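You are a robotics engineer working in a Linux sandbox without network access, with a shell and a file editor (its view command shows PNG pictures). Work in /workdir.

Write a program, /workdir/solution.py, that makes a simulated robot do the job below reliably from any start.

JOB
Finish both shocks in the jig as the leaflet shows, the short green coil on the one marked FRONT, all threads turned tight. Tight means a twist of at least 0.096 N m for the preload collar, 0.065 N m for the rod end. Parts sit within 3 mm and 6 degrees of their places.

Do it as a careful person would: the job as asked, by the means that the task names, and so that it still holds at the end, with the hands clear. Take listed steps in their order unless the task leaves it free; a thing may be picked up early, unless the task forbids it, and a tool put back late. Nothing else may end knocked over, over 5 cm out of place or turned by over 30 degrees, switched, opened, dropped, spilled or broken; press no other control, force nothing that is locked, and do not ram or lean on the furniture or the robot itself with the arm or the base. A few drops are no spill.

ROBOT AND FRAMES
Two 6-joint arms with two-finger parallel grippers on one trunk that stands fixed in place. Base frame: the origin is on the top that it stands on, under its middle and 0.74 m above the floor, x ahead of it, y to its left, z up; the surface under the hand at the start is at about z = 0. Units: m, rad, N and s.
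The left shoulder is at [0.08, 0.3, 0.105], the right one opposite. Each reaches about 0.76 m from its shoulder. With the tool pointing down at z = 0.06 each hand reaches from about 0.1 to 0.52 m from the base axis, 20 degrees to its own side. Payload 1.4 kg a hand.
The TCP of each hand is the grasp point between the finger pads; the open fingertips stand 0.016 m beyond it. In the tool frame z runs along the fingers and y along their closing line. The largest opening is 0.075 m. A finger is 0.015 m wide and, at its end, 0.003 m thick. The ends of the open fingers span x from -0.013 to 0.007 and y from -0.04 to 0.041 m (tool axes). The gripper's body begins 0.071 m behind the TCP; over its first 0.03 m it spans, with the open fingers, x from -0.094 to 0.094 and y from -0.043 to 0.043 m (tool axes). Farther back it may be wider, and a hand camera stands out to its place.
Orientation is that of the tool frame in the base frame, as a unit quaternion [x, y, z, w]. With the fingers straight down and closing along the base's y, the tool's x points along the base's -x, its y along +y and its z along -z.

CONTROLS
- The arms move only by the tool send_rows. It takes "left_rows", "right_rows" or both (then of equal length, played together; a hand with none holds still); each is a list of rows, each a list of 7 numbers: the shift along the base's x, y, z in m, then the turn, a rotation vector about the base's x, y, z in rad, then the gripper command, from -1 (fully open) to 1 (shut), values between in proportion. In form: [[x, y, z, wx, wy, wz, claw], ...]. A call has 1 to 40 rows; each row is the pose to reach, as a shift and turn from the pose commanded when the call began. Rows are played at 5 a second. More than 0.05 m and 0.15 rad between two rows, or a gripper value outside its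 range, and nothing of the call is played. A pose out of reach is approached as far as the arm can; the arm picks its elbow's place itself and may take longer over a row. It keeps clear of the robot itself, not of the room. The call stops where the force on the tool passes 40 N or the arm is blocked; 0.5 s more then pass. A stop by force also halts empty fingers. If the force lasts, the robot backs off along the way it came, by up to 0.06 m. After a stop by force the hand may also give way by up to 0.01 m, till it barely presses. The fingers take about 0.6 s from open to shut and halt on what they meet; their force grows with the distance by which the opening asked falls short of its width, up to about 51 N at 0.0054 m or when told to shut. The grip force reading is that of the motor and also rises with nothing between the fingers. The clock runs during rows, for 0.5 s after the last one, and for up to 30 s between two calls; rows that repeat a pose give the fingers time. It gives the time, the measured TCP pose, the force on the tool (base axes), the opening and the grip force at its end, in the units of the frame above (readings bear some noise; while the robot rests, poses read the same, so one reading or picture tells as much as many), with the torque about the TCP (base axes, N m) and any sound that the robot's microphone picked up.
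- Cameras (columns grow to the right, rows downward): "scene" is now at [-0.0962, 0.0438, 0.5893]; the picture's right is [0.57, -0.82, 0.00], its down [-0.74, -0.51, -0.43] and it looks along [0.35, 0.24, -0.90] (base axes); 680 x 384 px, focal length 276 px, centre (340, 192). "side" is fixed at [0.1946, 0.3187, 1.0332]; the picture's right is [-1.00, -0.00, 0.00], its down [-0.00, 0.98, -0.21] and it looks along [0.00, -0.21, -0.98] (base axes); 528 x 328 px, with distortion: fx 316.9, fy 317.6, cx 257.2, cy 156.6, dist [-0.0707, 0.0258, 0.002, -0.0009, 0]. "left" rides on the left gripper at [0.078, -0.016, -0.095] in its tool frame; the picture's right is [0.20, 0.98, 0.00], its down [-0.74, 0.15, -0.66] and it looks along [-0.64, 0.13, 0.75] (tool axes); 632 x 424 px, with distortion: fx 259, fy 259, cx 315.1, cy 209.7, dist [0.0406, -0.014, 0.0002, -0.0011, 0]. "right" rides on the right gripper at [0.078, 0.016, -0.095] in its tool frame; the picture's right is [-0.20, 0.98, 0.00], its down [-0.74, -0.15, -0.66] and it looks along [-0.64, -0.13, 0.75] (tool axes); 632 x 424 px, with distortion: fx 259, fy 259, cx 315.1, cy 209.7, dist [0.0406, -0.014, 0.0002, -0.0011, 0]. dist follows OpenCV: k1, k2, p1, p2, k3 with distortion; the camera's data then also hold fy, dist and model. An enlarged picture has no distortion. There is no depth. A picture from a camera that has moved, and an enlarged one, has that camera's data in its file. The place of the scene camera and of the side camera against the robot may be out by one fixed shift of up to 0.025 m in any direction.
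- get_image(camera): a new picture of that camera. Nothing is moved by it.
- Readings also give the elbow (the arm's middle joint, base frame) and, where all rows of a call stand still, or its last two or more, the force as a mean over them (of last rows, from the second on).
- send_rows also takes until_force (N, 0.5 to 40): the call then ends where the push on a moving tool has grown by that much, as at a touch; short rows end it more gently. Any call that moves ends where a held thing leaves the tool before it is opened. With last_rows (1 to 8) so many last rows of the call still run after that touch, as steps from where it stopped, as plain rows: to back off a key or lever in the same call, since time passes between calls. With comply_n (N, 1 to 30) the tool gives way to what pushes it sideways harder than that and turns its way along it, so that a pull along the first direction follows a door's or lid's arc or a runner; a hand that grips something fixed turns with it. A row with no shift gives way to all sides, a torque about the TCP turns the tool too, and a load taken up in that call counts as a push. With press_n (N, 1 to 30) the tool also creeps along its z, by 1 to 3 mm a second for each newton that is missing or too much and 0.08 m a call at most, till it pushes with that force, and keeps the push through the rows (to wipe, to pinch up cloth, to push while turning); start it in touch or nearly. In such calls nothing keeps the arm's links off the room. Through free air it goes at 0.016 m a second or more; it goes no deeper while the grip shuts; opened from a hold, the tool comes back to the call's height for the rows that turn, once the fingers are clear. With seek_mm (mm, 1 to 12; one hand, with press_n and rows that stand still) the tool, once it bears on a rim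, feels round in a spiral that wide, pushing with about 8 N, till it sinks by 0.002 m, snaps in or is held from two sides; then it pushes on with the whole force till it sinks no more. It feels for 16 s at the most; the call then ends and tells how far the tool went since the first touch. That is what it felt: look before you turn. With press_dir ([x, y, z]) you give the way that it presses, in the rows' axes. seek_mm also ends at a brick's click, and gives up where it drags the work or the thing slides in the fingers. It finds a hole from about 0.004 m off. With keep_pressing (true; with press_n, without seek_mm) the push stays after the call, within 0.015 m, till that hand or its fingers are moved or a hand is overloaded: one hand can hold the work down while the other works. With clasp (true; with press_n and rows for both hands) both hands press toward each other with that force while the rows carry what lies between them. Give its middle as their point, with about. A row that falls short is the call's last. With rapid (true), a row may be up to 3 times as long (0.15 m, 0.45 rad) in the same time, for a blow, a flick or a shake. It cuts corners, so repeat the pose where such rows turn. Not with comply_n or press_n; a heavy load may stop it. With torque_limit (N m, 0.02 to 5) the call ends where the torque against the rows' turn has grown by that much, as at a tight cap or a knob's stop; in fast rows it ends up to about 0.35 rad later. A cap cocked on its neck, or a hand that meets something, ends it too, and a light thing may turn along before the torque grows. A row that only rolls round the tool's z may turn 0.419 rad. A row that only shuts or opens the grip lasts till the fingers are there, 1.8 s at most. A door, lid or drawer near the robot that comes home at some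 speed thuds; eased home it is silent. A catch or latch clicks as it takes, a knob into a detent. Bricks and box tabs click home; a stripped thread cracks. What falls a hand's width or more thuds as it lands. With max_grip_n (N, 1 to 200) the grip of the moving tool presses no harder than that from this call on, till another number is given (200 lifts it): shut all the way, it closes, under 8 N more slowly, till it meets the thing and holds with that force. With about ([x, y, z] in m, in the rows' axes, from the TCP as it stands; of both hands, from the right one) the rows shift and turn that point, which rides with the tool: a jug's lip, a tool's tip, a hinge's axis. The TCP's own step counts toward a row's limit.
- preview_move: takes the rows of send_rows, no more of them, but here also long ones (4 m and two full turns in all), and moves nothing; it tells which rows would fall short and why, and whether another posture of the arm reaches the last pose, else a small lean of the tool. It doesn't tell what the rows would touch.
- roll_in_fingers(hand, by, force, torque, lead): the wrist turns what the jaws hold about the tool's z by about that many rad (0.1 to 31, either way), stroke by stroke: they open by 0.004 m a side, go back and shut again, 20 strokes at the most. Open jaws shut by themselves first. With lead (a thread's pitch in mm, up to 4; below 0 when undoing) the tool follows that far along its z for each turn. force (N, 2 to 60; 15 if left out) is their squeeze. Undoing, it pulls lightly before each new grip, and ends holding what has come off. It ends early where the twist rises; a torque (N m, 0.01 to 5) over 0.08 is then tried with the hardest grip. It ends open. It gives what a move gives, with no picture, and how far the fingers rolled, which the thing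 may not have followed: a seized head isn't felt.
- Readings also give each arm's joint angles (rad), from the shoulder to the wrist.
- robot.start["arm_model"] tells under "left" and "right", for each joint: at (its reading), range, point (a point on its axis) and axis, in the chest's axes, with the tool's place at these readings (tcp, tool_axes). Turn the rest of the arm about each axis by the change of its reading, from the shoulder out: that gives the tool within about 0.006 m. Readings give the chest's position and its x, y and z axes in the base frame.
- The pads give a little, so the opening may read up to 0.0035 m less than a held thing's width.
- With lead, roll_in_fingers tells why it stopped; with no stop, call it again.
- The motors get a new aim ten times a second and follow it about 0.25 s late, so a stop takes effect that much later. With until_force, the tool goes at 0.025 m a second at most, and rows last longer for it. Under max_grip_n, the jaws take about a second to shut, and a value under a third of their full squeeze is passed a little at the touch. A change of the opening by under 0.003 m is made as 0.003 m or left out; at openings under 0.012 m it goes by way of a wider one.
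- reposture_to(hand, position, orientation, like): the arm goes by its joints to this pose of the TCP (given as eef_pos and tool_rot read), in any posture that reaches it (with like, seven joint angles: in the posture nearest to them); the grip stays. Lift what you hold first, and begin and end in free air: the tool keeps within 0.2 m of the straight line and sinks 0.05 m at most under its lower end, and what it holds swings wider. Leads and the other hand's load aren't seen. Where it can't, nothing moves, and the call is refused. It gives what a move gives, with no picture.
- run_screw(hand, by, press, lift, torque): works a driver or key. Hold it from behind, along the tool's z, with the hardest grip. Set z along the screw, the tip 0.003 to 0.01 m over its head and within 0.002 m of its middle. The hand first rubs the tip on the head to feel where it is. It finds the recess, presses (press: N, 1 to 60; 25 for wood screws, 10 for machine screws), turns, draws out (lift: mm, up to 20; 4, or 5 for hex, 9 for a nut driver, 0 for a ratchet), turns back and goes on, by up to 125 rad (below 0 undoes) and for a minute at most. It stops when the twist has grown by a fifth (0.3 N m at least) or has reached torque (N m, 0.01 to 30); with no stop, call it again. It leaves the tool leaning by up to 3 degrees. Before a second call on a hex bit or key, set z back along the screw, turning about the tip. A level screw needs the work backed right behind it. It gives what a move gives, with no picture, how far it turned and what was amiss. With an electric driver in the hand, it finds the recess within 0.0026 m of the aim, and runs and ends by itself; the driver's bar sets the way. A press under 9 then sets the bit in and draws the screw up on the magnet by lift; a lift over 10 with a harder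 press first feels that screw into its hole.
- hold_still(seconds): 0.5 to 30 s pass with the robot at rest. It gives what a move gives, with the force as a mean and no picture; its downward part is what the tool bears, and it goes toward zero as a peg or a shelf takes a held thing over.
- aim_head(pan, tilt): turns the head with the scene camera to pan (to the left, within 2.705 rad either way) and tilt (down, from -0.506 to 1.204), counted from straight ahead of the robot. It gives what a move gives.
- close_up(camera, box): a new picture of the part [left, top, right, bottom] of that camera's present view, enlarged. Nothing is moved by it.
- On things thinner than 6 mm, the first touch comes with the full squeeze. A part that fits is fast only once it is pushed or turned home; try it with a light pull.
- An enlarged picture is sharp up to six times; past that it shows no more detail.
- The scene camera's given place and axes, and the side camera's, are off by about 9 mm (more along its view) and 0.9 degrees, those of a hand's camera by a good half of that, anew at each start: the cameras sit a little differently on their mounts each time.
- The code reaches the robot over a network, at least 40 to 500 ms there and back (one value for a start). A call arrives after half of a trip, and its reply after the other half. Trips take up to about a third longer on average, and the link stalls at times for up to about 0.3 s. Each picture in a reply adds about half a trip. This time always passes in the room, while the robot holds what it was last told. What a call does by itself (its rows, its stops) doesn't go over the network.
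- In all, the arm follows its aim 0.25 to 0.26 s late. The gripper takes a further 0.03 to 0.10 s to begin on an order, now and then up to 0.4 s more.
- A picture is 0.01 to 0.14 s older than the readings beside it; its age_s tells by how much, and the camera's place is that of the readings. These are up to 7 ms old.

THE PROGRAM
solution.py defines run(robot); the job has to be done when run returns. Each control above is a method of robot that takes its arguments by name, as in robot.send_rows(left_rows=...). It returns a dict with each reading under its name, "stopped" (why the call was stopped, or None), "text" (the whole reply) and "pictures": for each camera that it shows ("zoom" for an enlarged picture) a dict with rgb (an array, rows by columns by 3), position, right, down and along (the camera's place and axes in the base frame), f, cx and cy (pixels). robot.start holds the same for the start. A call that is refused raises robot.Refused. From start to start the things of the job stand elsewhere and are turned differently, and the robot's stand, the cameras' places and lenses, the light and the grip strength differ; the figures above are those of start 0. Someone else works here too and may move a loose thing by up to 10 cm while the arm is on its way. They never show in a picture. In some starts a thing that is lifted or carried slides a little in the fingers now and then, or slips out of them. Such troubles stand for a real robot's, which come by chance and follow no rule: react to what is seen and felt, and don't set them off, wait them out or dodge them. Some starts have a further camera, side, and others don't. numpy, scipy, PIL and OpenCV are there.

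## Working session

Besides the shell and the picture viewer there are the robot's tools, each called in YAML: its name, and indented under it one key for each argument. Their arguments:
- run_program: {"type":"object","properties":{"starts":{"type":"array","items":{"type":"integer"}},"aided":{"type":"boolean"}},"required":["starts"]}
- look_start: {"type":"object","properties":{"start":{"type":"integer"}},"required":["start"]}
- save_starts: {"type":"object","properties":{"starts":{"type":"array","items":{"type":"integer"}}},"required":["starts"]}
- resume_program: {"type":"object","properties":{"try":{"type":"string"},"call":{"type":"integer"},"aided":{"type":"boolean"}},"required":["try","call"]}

Start 0 reads:
time_s: 0.0
left_eef_pos: [0.3971, 0.2969, 0.1187]
left_tool_rot: [-0.001, 1.0, -0.001, -0.009]
left_ft_force: [-0.3, -0.8, 0.4]
left_moment: [0.0, 0.01, 0.0]
left_finger_gap: 0.075
left_finger_force: 0.0
left_joint angles: [0.007, 0.443, 0.0, 1.309, 1.407, 1.569, 0.01]
left_elbow: [0.1931, 0.2989, 0.3431]
right_eef_pos: [0.3962, -0.2963, 0.1245]
right_tool_rot: [0.003, 1.0, 0.003, -0.015]
right_ft_force: [0.8, 0.1, 1.0]
right_moment: [-0.03, 0.05, 0.02]
right_finger_gap: 0.075
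right_finger_force: 0.0
right_joint angles: [0.007, 0.456, 0.0, 1.271, 1.445, 1.566, 0.012]
right_elbow: [0.196, -0.2989, 0.342]
chest position: [-0.0, -0.0, 0.1048]
chest axes: [[1.0, 0.0, 0.0], [0.0, 1.0, 0.0], [0.0, 0.0, 1.0]]
head pan, tilt: [0.6, 1.127]
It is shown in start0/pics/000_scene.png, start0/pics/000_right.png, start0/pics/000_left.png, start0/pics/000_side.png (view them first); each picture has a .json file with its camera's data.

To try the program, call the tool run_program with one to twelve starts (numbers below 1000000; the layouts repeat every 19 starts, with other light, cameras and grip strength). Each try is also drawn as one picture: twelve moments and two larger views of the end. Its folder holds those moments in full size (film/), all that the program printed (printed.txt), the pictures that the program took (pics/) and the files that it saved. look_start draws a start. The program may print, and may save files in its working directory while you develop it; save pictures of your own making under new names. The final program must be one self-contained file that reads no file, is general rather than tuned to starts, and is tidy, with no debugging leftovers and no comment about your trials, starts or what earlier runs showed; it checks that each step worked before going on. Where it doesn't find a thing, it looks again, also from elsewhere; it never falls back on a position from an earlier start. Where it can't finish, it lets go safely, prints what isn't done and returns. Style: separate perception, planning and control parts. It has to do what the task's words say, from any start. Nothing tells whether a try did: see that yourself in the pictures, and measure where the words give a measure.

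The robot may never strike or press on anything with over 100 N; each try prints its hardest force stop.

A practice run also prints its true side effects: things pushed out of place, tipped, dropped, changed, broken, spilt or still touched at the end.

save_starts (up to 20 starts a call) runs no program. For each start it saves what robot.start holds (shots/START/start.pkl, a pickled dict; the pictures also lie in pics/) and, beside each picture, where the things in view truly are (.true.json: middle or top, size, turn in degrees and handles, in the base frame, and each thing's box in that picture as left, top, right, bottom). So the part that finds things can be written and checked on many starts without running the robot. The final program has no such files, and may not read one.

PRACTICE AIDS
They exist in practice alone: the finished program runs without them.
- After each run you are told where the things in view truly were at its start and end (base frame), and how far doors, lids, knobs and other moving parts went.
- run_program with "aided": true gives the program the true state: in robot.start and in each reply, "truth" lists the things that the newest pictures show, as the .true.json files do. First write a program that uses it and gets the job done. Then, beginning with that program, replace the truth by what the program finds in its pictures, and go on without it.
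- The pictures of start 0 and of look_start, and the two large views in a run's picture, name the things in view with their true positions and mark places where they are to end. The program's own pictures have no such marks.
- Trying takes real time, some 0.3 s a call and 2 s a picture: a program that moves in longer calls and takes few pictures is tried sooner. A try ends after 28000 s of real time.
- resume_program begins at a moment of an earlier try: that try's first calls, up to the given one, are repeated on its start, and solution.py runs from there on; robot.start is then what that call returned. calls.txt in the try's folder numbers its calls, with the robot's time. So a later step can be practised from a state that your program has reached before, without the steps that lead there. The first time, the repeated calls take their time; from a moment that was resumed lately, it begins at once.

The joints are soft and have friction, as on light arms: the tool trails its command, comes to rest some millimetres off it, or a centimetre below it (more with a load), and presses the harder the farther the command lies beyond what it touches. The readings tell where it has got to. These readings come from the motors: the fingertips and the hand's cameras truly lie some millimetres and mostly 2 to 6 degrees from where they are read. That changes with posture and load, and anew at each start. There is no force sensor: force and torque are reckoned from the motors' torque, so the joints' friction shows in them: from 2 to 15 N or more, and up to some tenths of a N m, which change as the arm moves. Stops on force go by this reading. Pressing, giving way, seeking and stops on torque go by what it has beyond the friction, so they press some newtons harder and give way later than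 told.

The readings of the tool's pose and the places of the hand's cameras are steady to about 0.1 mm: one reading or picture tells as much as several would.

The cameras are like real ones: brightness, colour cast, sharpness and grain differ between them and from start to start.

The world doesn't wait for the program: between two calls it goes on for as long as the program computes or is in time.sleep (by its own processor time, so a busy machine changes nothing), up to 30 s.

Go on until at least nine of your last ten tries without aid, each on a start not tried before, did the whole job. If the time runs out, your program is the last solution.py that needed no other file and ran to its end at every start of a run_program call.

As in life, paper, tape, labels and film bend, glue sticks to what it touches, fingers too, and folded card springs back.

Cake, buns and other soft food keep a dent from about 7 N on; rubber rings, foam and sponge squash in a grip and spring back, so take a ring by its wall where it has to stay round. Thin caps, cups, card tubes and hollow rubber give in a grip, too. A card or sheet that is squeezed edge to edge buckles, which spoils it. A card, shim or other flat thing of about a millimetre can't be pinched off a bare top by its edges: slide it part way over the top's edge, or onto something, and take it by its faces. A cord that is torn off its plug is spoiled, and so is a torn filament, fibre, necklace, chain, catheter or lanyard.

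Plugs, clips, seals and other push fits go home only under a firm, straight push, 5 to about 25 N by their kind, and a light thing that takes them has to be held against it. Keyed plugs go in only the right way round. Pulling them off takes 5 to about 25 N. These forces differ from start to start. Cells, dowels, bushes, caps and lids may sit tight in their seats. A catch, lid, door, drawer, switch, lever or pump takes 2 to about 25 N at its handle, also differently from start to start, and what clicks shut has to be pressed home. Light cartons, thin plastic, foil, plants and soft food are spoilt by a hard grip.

```bash
cd /workdir; ls -laR . | head -50; for f in start0/pics/*.json; do echo $f; cat $f; echo; done; nproc; free -g; python3 -V; python3 -c "import cv2, scipy, numpy; print(cv2.__version__, scipy.__version__, numpy.__version__)"; pip list 2>/dev/null
```

```text
.:
total 16
drwxr-xr-x  4 agent agent 4096 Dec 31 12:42 .
drwxr-xr-x 22 root  root  4096 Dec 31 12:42 ..
drwxr-xr-x  2 agent agent 4096 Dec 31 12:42 pics
drwxr-xr-x  3 agent agent 4096 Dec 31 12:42 start0

./pics:
total 8
drwxr-xr-x 2 agent agent 4096 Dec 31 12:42 .
drwxr-xr-x 4 agent agent 4096 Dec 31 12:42 ..

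./start0:
total 12
drwxr-xr-x 3 agent agent 4096 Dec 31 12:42 .
drwxr-xr-x 4 agent agent 4096 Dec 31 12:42 ..
drwxr-xr-x 2 agent agent 4096 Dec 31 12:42 pics

./start0/pics:
total 1320
drwxr-xr-x 2 agent agent   4096 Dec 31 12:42 .
drwxr-xr-x 3 agent agent   4096 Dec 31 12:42 ..
-rw-r--r-- 1 agent agent    274 Jan  1  1970 000_left.json
-rw-r--r-- 1 agent agent 309879 Jan  1  1970 000_left.png
-rw-r--r-- 1 agent agent    278 Jan  1  1970 000_right.json
-rw-r--r-- 1 agent agent 374468 Jan  1  1970 000_right.png
-rw-r--r-- 1 agent agent    198 Jan  1  1970 000_scene.json
-rw-r--r-- 1 agent agent 379677 Jan  1  1970 000_scene.png
-rw-r--r-- 1 agent agent    274 Jan  1  1970 000_side.json
-rw-r--r-- 1 agent agent 254139 Jan  1  1970 000_side.png
start0/pics/000_left.json
{"position": [0.3214, 0.2797, 0.2145], "right": [-0.2067, 0.9784, 0.001], "down": [0.749, 0.1576, 0.6436], "along": [0.6295, 0.1339, -0.7654], "f": 259.0, "cx": 315.1, "cy": 209.7, "fy": 259.0, "dist": [0.0406, -0.014, 0.0002, -0.0011, 0], "model": "radial", "age_s": 0.024}
start0/pics/000_right.json
{"position": [0.3212, -0.2804, 0.2212], "right": [0.2064, 0.9785, -0.002], "down": [0.7572, -0.1585, 0.6338], "along": [0.6198, -0.1322, -0.7735], "f": 259.0, "cx": 315.1, "cy": 209.7, "fy": 259.0, "dist": [0.0406, -0.014, 0.0002, -0.0011, 0], "model": "radial", "age_s": 0.035}
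start0/pics/000_scene.json
{"position": [-0.0962, 0.0438, 0.5893], "right": [0.5655, -0.8247, 0.0], "down": [-0.7449, -0.5108, -0.4293], "along": [0.354, 0.2428, -0.9032], "f": 276.3, "cx": 340.0, "cy": 192.0, "age_s": 0.025}
start0/pics/000_side.json
{"position": [0.1946, 0.3187, 1.0332], "right": [-1.0, -0.0019, 0.0], "down": [-0.0019, 0.9787, -0.2052], "along": [0.0004, -0.2052, -0.9787], "f": 316.9, "cx": 257.2, "cy": 156.6, "fy": 317.6, "dist": [-0.0707, 0.0258, 0.002, -0.0009, 0], "model": "radial", "age_s": 0.034}
2
               total        used        free      shared  buff/cache   available
Mem:               3           0           3           0           0           3
Swap:              0           0           0
Python 3.13.15
4.12.0 1.16.1 2.3.5
```

View /workdir/start0/pics/000_scene.png

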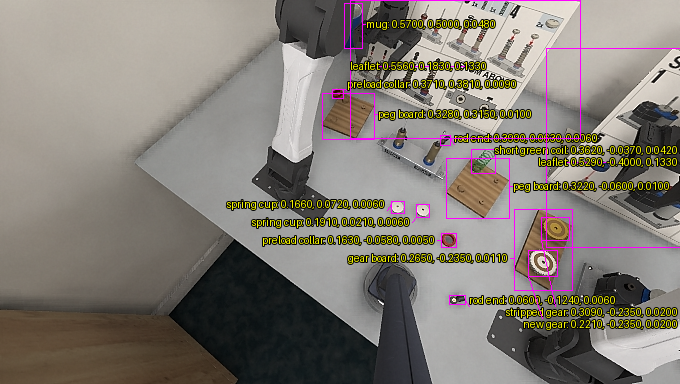

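View /workdir/start0/pics/000_right.png

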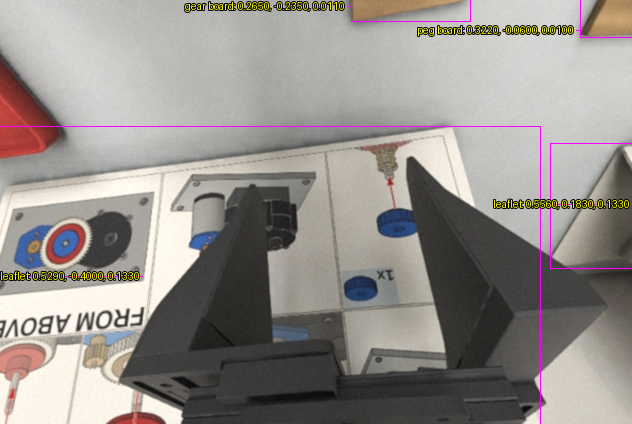

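View /workdir/start0/pics/000_left.png

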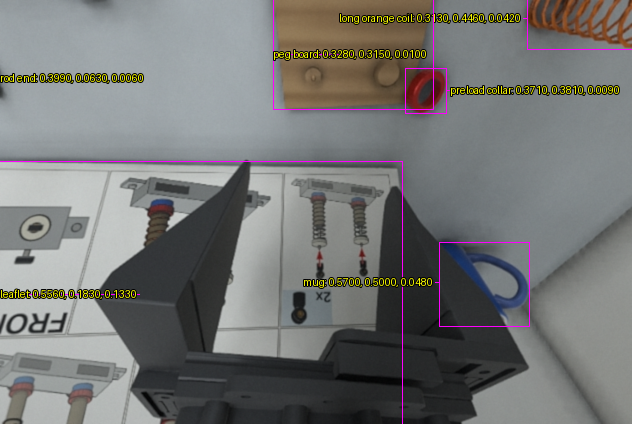

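View /workdir/start0/pics/000_side.png

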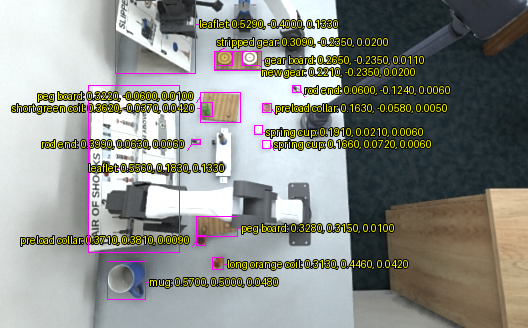

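save_starts:
  starts: [0,1,2,3,4,5,6,7,8,9,10,11,12,13,14,15,16,17,18]

```text
shots/0: start.pkl, pics/000_scene.true.json, pics/000_right.true.json, pics/000_left.true.json, pics/000_side.true.json
shots/1: start.pkl, pics/000_scene.true.json, pics/000_right.true.json, pics/000_left.true.json, pics/000_side.true.json
shots/2: start.pkl, pics/000_scene.true.json, pics/000_right.true.json, pics/000_left.true.json, pics/000_side.true.json
shots/3: start.pkl, pics/000_scene.true.json, pics/000_right.true.json, pics/000_left.true.json, pics/000_side.true.json
shots/4: start.pkl, pics/000_scene.true.json, pics/000_right.true.json, pics/000_left.true.json, pics/000_side.true.json
shots/5: start.pkl, pics/000_scene.true.json, pics/000_right.true.json, pics/000_left.true.json, pics/000_side.true.json
shots/6: start.pkl, pics/000_scene.true.json, pics/000_right.true.json, pics/000_left.true.json, pics/000_side.true.json
shots/7: start.pkl, pics/000_scene.true.json, pics/000_right.true.json, pics/000_left.true.json, pics/000_side.true.json
shots/8: start.pkl, pics/000_scene.true.json, pics/000_right.true.json, pics/000_left.true.json, pics/000_side.true.json
shots/9: start.pkl, pics/000_scene.true.json, pics/000_right.true.json, pics/000_left.true.json, pics/000_side.true.json
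shots/10: start.pkl, pics/000_scene.true.json, pics/000_right.true.json, pics/000_left.true.json, pics/000_side.true.json
shots/11: start.pkl, pics/000_scene.true.json, pics/000_right.true.json, pics/000_left.true.json, pics/000_side.true.json
shots/12: start.pkl, pics/000_scene.true.json, pics/000_right.true.json, pics/000_left.true.json, pics/000_side.true.json
shots/13: start.pkl, pics/000_scene.true.json, pics/000_right.true.json, pics/000_left.true.json, pics/000_side.true.json
shots/14: start.pkl, pics/000_scene.true.json, pics/000_right.true.json, pics/000_left.true.json, pics/000_side.true.json
shots/15: start.pkl, pics/000_scene.true.json, pics/000_right.true.json, pics/000_left.true.json, pics/000_side.true.json
shots/16: start.pkl, pics/000_scene.true.json, pics/000_right.true.json, pics/000_left.true.json, pics/000_side.true.json
shots/17: start.pkl, pics/000_scene.true.json, pics/000_right.true.json, pics/000_left.true.json, pics/000_side.true.json
shots/18: start.pkl, pics/000_scene.true.json, pics/000_right.true.json, pics/000_left.true.json, pics/000_side.true.json
```

look_start:
  start: 1

```text
time_s: 0.0
left_eef_pos: [0.3969, 0.2957, 0.1081]
left_tool_rot: [0.0, 1.0, -0.003, -0.008]
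left_ft_force: [0.4, -0.1, 0.4]
left_moment: [0.01, -0.01, 0.02]
left_finger_gap: 0.075
left_finger_force: 0.0
left_joint angles: [0.009, 0.44, 0.0, 1.356, 1.36, 1.566, 0.009]
left_elbow: [0.1919, 0.2992, 0.344]
right_eef_pos: [0.3968, -0.2962, 0.1206]
right_tool_rot: [-0.004, 1.0, 0.004, -0.016]
right_ft_force: [0.9, 0.3, -0.3]
right_moment: [0.01, 0.02, 0.01]
right_finger_gap: 0.075
right_finger_force: 0.0
right_joint angles: [0.007, 0.457, 0.0, 1.283, 1.433, 1.564, 0.0]
right_elbow: [0.1972, -0.2991, 0.3422]
chest position: [0.0001, -0.0001, 0.105]
chest axes: [[1.0, 0.0, 0.0], [0.0, 1.0, 0.0], [0.0, 0.0, 1.0]]
pictures: runs/002_start1/pics/000_scene.png, runs/002_start1/pics/000_right.png, runs/002_start1/pics/000_left.png, runs/002_start1/pics/000_side.png
```

```bash
cd /workdir; ls shots/0 shots/0/pics; cat shots/0/pics/000_scene.true.json; echo; cat shots/0/pics/000_side.true.json; python3 -c "
import pickle
d=pickle.load(open('shots/0/start.pkl','rb'))
for k,v in d.items():
    if k=='pictures':
        for c,p in v.items(): print(c,{a:(b if a!='rgb' else b.shape) for a,b in p.items()})
    else: print(k,':',v)
"
```

```text
shots/0:
pics
start.pkl

shots/0/pics:
000_left.json
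000_left.png
000_left.true.json
000_right.json
000_right.png
000_right.true.json
000_scene.json
000_scene.png
000_scene.true.json
000_side.json
000_side.png
000_side.true.json
{"time_s": 0.0, "things": [{"name": "short green coil", "centre": [0.362, -0.037, 0.042], "size": [0.026, 0.026, 0.068], "yaw": -96.0, "tilt": 0, "foot_top_z": [0.008, 0.076], "box": [471, 149, 495, 173]}, {"name": "spring cup", "centre": [0.166, 0.072, 0.006], "size": [0.028, 0.028, 0.012], "yaw": 87.0, "tilt": 0, "foot_top_z": [0.0, 0.012], "box": [391, 201, 404, 213]}, {"name": "long orange coil", "centre": [0.313, 0.446, 0.042], "size": [0.026, 0.026, 0.084], "yaw": 141.0, "tilt": 0, "foot_top_z": [0.0, 0.084]}, {"name": "spring cup", "centre": [0.191, 0.021, 0.006], "size": [0.028, 0.028, 0.012], "yaw": -13.0, "tilt": 0, "foot_top_z": [0.0, 0.012], "box": [416, 204, 429, 217]}, {"name": "preload collar", "centre": [0.163, -0.058, 0.005], "size": [0.03, 0.03, 0.009], "yaw": -114.0, "tilt": 0, "foot_top_z": [0.0, 0.009], "box": [441, 233, 456, 247]}, {"name": "rod end", "centre": [0.06, -0.124, 0.006], "size": [0.014, 0.012, 0.028], "yaw": -133.0, "tilt": 98, "foot_top_z": [-0.002, 0.013], "box": [449, 295, 465, 304]}, {"name": "preload collar", "centre": [0.371, 0.381, 0.009], "size": [0.03, 0.03, 0.009], "yaw": -68.0, "tilt": 21, "foot_top_z": [-0.001, 0.02], "box": [332, 89, 343, 98]}, {"name": "rod end", "centre": [0.399, 0.063, 0.006], "size": [0.014, 0.012, 0.028], "yaw": -108.0, "tilt": 98, "foot_top_z": [-0.002, 0.013], "box": [440, 135, 450, 145]}, {"name": "peg board", "centre": [0.328, 0.315, 0.01], "size": [0.1, 0.124, 0.019], "yaw": -81.0, "tilt": 0, "foot_top_z": [0.0, 0.019], "box": [322, 93, 374, 139]}, {"name": "stripped gear", "centre": [0.309, -0.235, 0.02], "size": [0.051, 0.051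, 0.008], "yaw": -90.0, "tilt": 0, "foot_top_z": [0.016, 0.024], "box": [541, 217, 569, 240]}, {"name": "leaflet", "centre": [0.529, -0.4, 0.133], "size": [0.42, 0.193, 0.265], "yaw": -90.0, "tilt": 0, "foot_top_z": [0.0, 0.265], "box": [546, 48, 680, 247]}, {"name": "gear board", "centre": [0.265, -0.235, 0.011], "size": [0.072, 0.164, 0.022], "yaw": -90.0, "tilt": 0, "foot_top_z": [0.0, 0.022], "box": [514, 209, 572, 290]}, {"name": "leaflet", "centre": [0.556, 0.183, 0.133], "size": [0.42, 0.193, 0.265], "yaw": -85.0, "tilt": 0, "foot_top_z": [0.0, 0.265], "box": [350, 0, 580, 138]}, {"name": "new gear", "centre": [0.221, -0.235, 0.02], "size": [0.051, 0.051, 0.008], "yaw": -90.0, "tilt": 0, "foot_top_z": [0.016, 0.024], "box": [528, 250, 557, 276]}, {"name": "mug", "centre": [0.57, 0.5, 0.048], "size": [0.116, 0.078, 0.095], "yaw": 130.0, "tilt": 0, "foot_top_z": [0.0, 0.095], "handles": [[0.536, 0.541, 0.056]], "box": [344, 3, 362, 48]}, {"name": "peg board", "centre": [0.322, -0.06, 0.01], "size": [0.1, 0.124, 0.019], "yaw": -96.0, "tilt": 0, "foot_top_z": [0.0, 0.019], "box": [446, 158, 509, 218]}]}
{"time_s": 0.0, "things": [{"name": "short green coil", "centre": [0.362, -0.037, 0.042], "size": [0.026, 0.026, 0.068], "yaw": -96.0, "tilt": 0, "foot_top_z": [0.008, 0.076], "box": [201, 102, 212, 116]}, {"name": "spring cup", "centre": [0.166, 0.072, 0.006], "size": [0.028, 0.028, 0.012], "yaw": 87.0, "tilt": 0, "foot_top_z": [0.0, 0.012], "box": [262, 140, 270, 148]}, {"name": "long orange coil", "centre": [0.313, 0.446, 0.042], "size": [0.026, 0.026, 0.084], "yaw": 141.0, "tilt": 0, "foot_top_z": [0.0, 0.084], "box": [212, 257, 223, 269]}, {"name": "spring cup", "centre": [0.191, 0.021, 0.006], "size": [0.028, 0.028, 0.012], "yaw": -13.0, "tilt": 0, "foot_top_z":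 [0.0, 0.012], "box": [254, 125, 262, 134]}, {"name": "preload collar", "centre": [0.163, -0.058, 0.005], "size": [0.03, 0.03, 0.009], "yaw": -114.0, "tilt": 0, "foot_top_z": [0.0, 0.009], "box": [262, 103, 271, 112]}, {"name": "rod end", "centre": [0.06, -0.124, 0.006], "size": [0.014, 0.012, 0.028], "yaw": -133.0, "tilt": 98, "foot_top_z": [-0.002, 0.013], "box": [292, 85, 300, 92]}, {"name": "preload collar", "centre": [0.371, 0.381, 0.009], "size": [0.03, 0.03, 0.009], "yaw": -68.0, "tilt": 21, "foot_top_z": [-0.001, 0.02], "box": [196, 235, 205, 245]}, {"name": "rod end", "centre": [0.399, 0.063, 0.006], "size": [0.014, 0.012, 0.028], "yaw": -108.0, "tilt": 98, "foot_top_z": [-0.002, 0.013], "box": [191, 139, 200, 144]}, {"name": "peg board", "centre": [0.328, 0.315, 0.01], "size": [0.1, 0.124, 0.019], "yaw": -81.0, "tilt": 0, "foot_top_z": [0.0, 0.019], "box": [196, 216, 237, 236]}, {"name": "stripped gear", "centre": [0.309, -0.235, 0.02], "size": [0.051, 0.051, 0.008], "yaw": -90.0, "tilt": 0, "foot_top_z": [0.016, 0.024], "box": [217, 51, 232, 65]}, {"name": "leaflet", "centre": [0.529, -0.4, 0.133], "size": [0.42, 0.193, 0.265], "yaw": -90.0, "tilt": 0, "foot_top_z": [0.0, 0.265], "box": [115, -19, 195, 73]}, {"name": "gear board", "centre": [0.265, -0.235, 0.011], "size": [0.072, 0.164, 0.022], "yaw": -90.0, "tilt": 0, "foot_top_z": [0.0, 0.022], "box": [214, 51, 261, 70]}, {"name": "leaflet", "centre": [0.556, 0.183, 0.133], "size": [0.42, 0.193, 0.265], "yaw": -85.0, "tilt": 0, "foot_top_z": [0.0, 0.265], "box": [88, 85, 179, 252]}, {"name": "new gear", "centre": [0.221, -0.235, 0.02], "size": [0.051, 0.051, 0.008], "yaw": -90.0, "tilt": 0, "foot_top_z": [0.016, 0.024], "box": [242, 51, 257, 65]}, {"name": "mug", "centre": [0.57, 0.5, 0.048], "size": [0.116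, 0.078, 0.095], "yaw": 130.0, "tilt": 0, "foot_top_z": [0.0, 0.095], "handles": [[0.536, 0.541, 0.056]], "box": [107, 261, 145, 299]}, {"name": "peg board", "centre": [0.322, -0.06, 0.01], "size": [0.1, 0.124, 0.019], "yaw": -96.0, "tilt": 0, "foot_top_z": [0.0, 0.019], "box": [200, 92, 240, 122]}]}stopped : None
text : time_s: 0.0
left_eef_pos: [0.3971, 0.2969, 0.1187]
left_tool_rot: [-0.001, 1.0, -0.001, -0.009]
left_ft_force: [-0.3, -0.8, 0.4]
left_moment: [0.0, 0.01, 0.0]
left_finger_gap: 0.075
left_finger_force: 0.0
left_joint angles: [0.007, 0.443, 0.0, 1.309, 1.407, 1.569, 0.01]
left_elbow: [0.1931, 0.2989, 0.3431]
right_eef_pos: [0.3962, -0.2963, 0.1245]
right_tool_rot: [0.003, 1.0, 0.003, -0.015]
right_ft_force: [0.8, 0.1, 1.0]
right_moment: [-0.03, 0.05, 0.02]
right_finger_gap: 0.075
right_finger_force: 0.0
right_joint angles: [0.007, 0.456, 0.0, 1.271, 1.445, 1.566, 0.012]
right_elbow: [0.196, -0.2989, 0.342]
chest position: [-0.0, -0.0, 0.1048]
chest axes: [[1.0, 0.0, 0.0], [0.0, 1.0, 0.0], [0.0, 0.0, 1.0]]
head pan, tilt: [0.6, 1.127]
time_s : 0.0
left_eef_pos : [0.3971, 0.2969, 0.1187]
left_tool_rot : [-0.001, 1.0, -0.001, -0.009]
left_ft_force : [-0.3, -0.8, 0.4]
left_moment : [0.0, 0.01, 0.0]
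left_finger_gap : 0.075
left_finger_force : 0.0
left_joint angles : [0.007, 0.443, 0.0, 1.309, 1.407, 1.569, 0.01]
left_elbow : [0.1931, 0.2989, 0.3431]
right_eef_pos : [0.3962, -0.2963, 0.1245]
right_tool_rot : [0.003, 1.0, 0.003, -0.015]
right_ft_force : [0.8, 0.1, 1.0]
right_moment : [-0.03, 0.05, 0.02]
right_finger_gap : 0.075
right_finger_force : 0.0
right_joint angles : [0.007, 0.456, 0.0, 1.271, 1.445, 1.566, 0.012]
right_elbow : [0.196, -0.2989, 0.342]
chest position : [-0.0, -0.0, 0.1048]
chest axes : [[1.0, 0.0, 0.0], [0.0, 1.0, 0.0], [0.0, 0.0, 1.0]]
head pan, tilt : [0.6, 1.127]
scene {'position': array([-0.0962,  0.0438,  0.5893]), 'right': array([ 0.5655, -0.8247,  0.    ]), 'down': array([-0.7449, -0.5108, -0.4293]), 'along': array([ 0.354 ,  0.2428, -0.9032]), 'f': 276.3, 'cx': 340.0, 'cy': 192.0, 'age_s': 0.025, 'rgb': (384, 680, 3)}
right {'position': array([ 0.3212, -0.2804,  0.2212]), 'right': array([ 0.2064,  0.9785, -0.002 ]), 'down': array([ 0.7572, -0.1585,  0.6338]), 'along': array([ 0.6198, -0.1322, -0.7735]), 'f': 259.0, 'cx': 315.1, 'cy': 209.7, 'fy': 259.0, 'dist': array([ 0.0406, -0.014 ,  0.0002, -0.0011,  0.    ]), 'model': 'radial', 'age_s': 0.035, 'rgb': (424, 632, 3)}
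left {'position': array([0.3214, 0.2797, 0.2145]), 'right': array([-0.2067,  0.9784,  0.001 ]), 'down': array([0.749 , 0.1576, 0.6436]), 'along': array([ 0.6295,  0.1339, -0.7654]), 'f': 259.0, 'cx': 315.1, 'cy': 209.7, 'fy': 259.0, 'dist': array([ 0.0406, -0.014 ,  0.0002, -0.0011,  0.    ]), 'model': 'radial', 'age_s': 0.024, 'rgb': (424, 632, 3)}
side {'position': array([0.1946, 0.3187, 1.0332]), 'right': array([-1.    , -0.0019,  0.    ]), 'down': array([-0.0019,  0.9787, -0.2052]), 'along': array([ 4.000e-04, -2.052e-01, -9.787e-01]), 'f': 316.9, 'cx': 257.2, 'cy': 156.6, 'fy': 317.6, 'dist': array([-0.0707,  0.0258,  0.002 , -0.0009,  0.    ]), 'model': 'radial', 'age_s': 0.034, 'rgb': (328, 528, 3)}
arm_model : {'left': {'at': [0.00785, 0.44366, 0.0, 1.309, 1.40604, 1.5694, 0.01012], 'range': [[-2.58309, 3.01942], [-1.53589, 2.05949], [0.0, 0.0], [0.03491, 3.05433], [-1.53589, 1.53589], [0.03491, 3.10669], [-2.05949, 2.05949]], 'point': [[0.06, 0.3, -0.0409], [0.08, 0.2998, 0.0], [0.08, 0.2998, 0.0], [0.1933, 0.2989, 0.2385], [0.4451, 0.297, 0.2532], [0.4833, 0.2967, 0.1785], [0.4432, 0.297, 0.1439]], 'axis': [[0.0, 0.0, -1.0], [0.0078, 1.0, 0.0], [0.0, 0.0, 0.0], [0.0078, 1.0, 0.0], [0.0078, 1.0, 0.0], [0.9998, -0.0078, -0.0171], [0.0171, 0.0013, 0.9999]], 'slides': [False, False, False, False, False, False, False], 'tcp': [0.397, 0.2967, 0.0137], 'tool_axes': [[-0.9999, -0.0023, 0.0171], [-0.0023, 1.0, -0.0013], [-0.0171, -0.0013, -0.9999]]}, 'right': {'at': [0.00698, 0.45571, 0.0, 1.27112, 1.44478, 1.56521, 0.01187], 'range': [[-2.58309, 3.01942], [-1.53589, 2.05949], [0.0, 0.0], [0.03491, 3.05433], [-1.53589, 1.53589], [0.03491, 3.10669], [-2.05949, 2.05949]], 'point': [[0.06, -0.3, -0.0409], [0.08, -0.2998, 0.0], [0.08, -0.2998, 0.0], [0.1962, -0.299, 0.2371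], [0.4475, -0.2973, 0.2583], [0.4848, -0.297, 0.1832], [0.4442, -0.2971, 0.1491]], 'axis': [[0.0, 0.0, 1.0], [-0.007, 1.0, 0.0], [0.0, 0.0, 0.0], [-0.007, 1.0, 0.0], [-0.007, 1.0, 0.0], [-0.9995, -0.007, 0.0299], [-0.0299, 0.0054, -0.9995]], 'slides': [False, False, False, False, False, False, False], 'tcp': [0.3963, -0.2962, 0.0195], 'tool_axes': [[-0.9995, 0.0048, 0.03], [0.005, 1.0, 0.0053], [-0.0299, 0.0054, -0.9995]]}}
```

View /workdir/runs/002_start1/pics/000_scene.png

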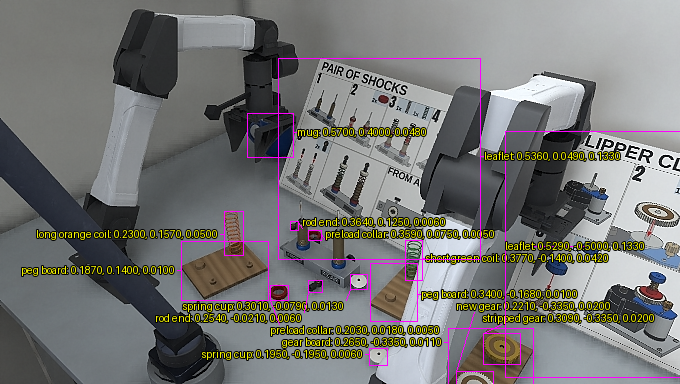

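```bash
cd /workdir; cat > tab.py <<'E'
import json,glob,pickle,sys,numpy as np
for s in map(int,sys.argv[1:]):
    d=pickle.load(open(f'shots/{s}/start.pkl','rb'))
    T={}
    for f in glob.glob(f'shots/{s}/pics/*.true.json'):
        for t in json.load(open(f))['things']:
            T[(t['name'],tuple(t['centre']))]=t
    p=d['pictures']['scene']
    print('== start',s,'scene',p['position'],p['f'],p['rgb'].shape,d['head pan, tilt'],'side',d['pictures'].get('side',{}).get('position'),'hand f',d['pictures']['left']['f'],d['pictures']['left']['rgb'].shape, d['left_eef_pos'],d['right_eef_pos'])
    for k in sorted(T):
        t=T[k]
        if 'gear' in k[0] and 'board' not in k[0]: continue
        print('   ',k[0],t['centre'],'yaw',t['yaw'],'tilt',t['tilt'],t['foot_top_z'])
E
python3 tab.py $(seq 0 18)
```

```text
== start 0 scene [-0.0962  0.0438  0.5893] 276.3 (384, 680, 3) [0.6, 1.127] side [0.1946 0.3187 1.0332] hand f 259.0 (424, 632, 3) [0.3971, 0.2969, 0.1187] [0.3962, -0.2963, 0.1245]
    gear board [0.265, -0.235, 0.011] yaw -90.0 tilt 0 [0.0, 0.022]
    leaflet [0.529, -0.4, 0.133] yaw -90.0 tilt 0 [0.0, 0.265]
    leaflet [0.556, 0.183, 0.133] yaw -85.0 tilt 0 [0.0, 0.265]
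    long orange coil [0.313, 0.446, 0.042] yaw 141.0 tilt 0 [0.0, 0.084]
    mug [0.57, 0.5, 0.048] yaw 130.0 tilt 0 [0.0, 0.095]
    peg board [0.322, -0.06, 0.01] yaw -96.0 tilt 0 [0.0, 0.019]
    peg board [0.328, 0.315, 0.01] yaw -81.0 tilt 0 [0.0, 0.019]
    preload collar [0.163, -0.058, 0.005] yaw -114.0 tilt 0 [0.0, 0.009]
    preload collar [0.371, 0.381, 0.009] yaw -68.0 tilt 21 [-0.001, 0.02]
    rod end [0.06, -0.124, 0.006] yaw -133.0 tilt 98 [-0.002, 0.013]
    rod end [0.399, 0.063, 0.006] yaw -108.0 tilt 98 [-0.002, 0.013]
    short green coil [0.362, -0.037, 0.042] yaw -96.0 tilt 0 [0.008, 0.076]
    spring cup [0.166, 0.072, 0.006] yaw 87.0 tilt 0 [0.0, 0.012]
    spring cup [0.191, 0.021, 0.006] yaw -13.0 tilt 0 [0.0, 0.012]Traceback (most recent call last):
  File "/workdir/tab.py", line 9, in <module>
    print('== start',s,'scene',p['position'],p['f'],p['rgb'].shape,d['head pan, tilt'],'side',d['pictures'].get('side',{}).get('position'),'hand f',d['pictures']['left']['f'],d['pictures']['left']['rgb'].shape, d['left_eef_pos'],d['right_eef_pos'])
                                                                   ~^^^^^^^^^^^^^^^^^^
KeyError: 'head pan, tilt'
```

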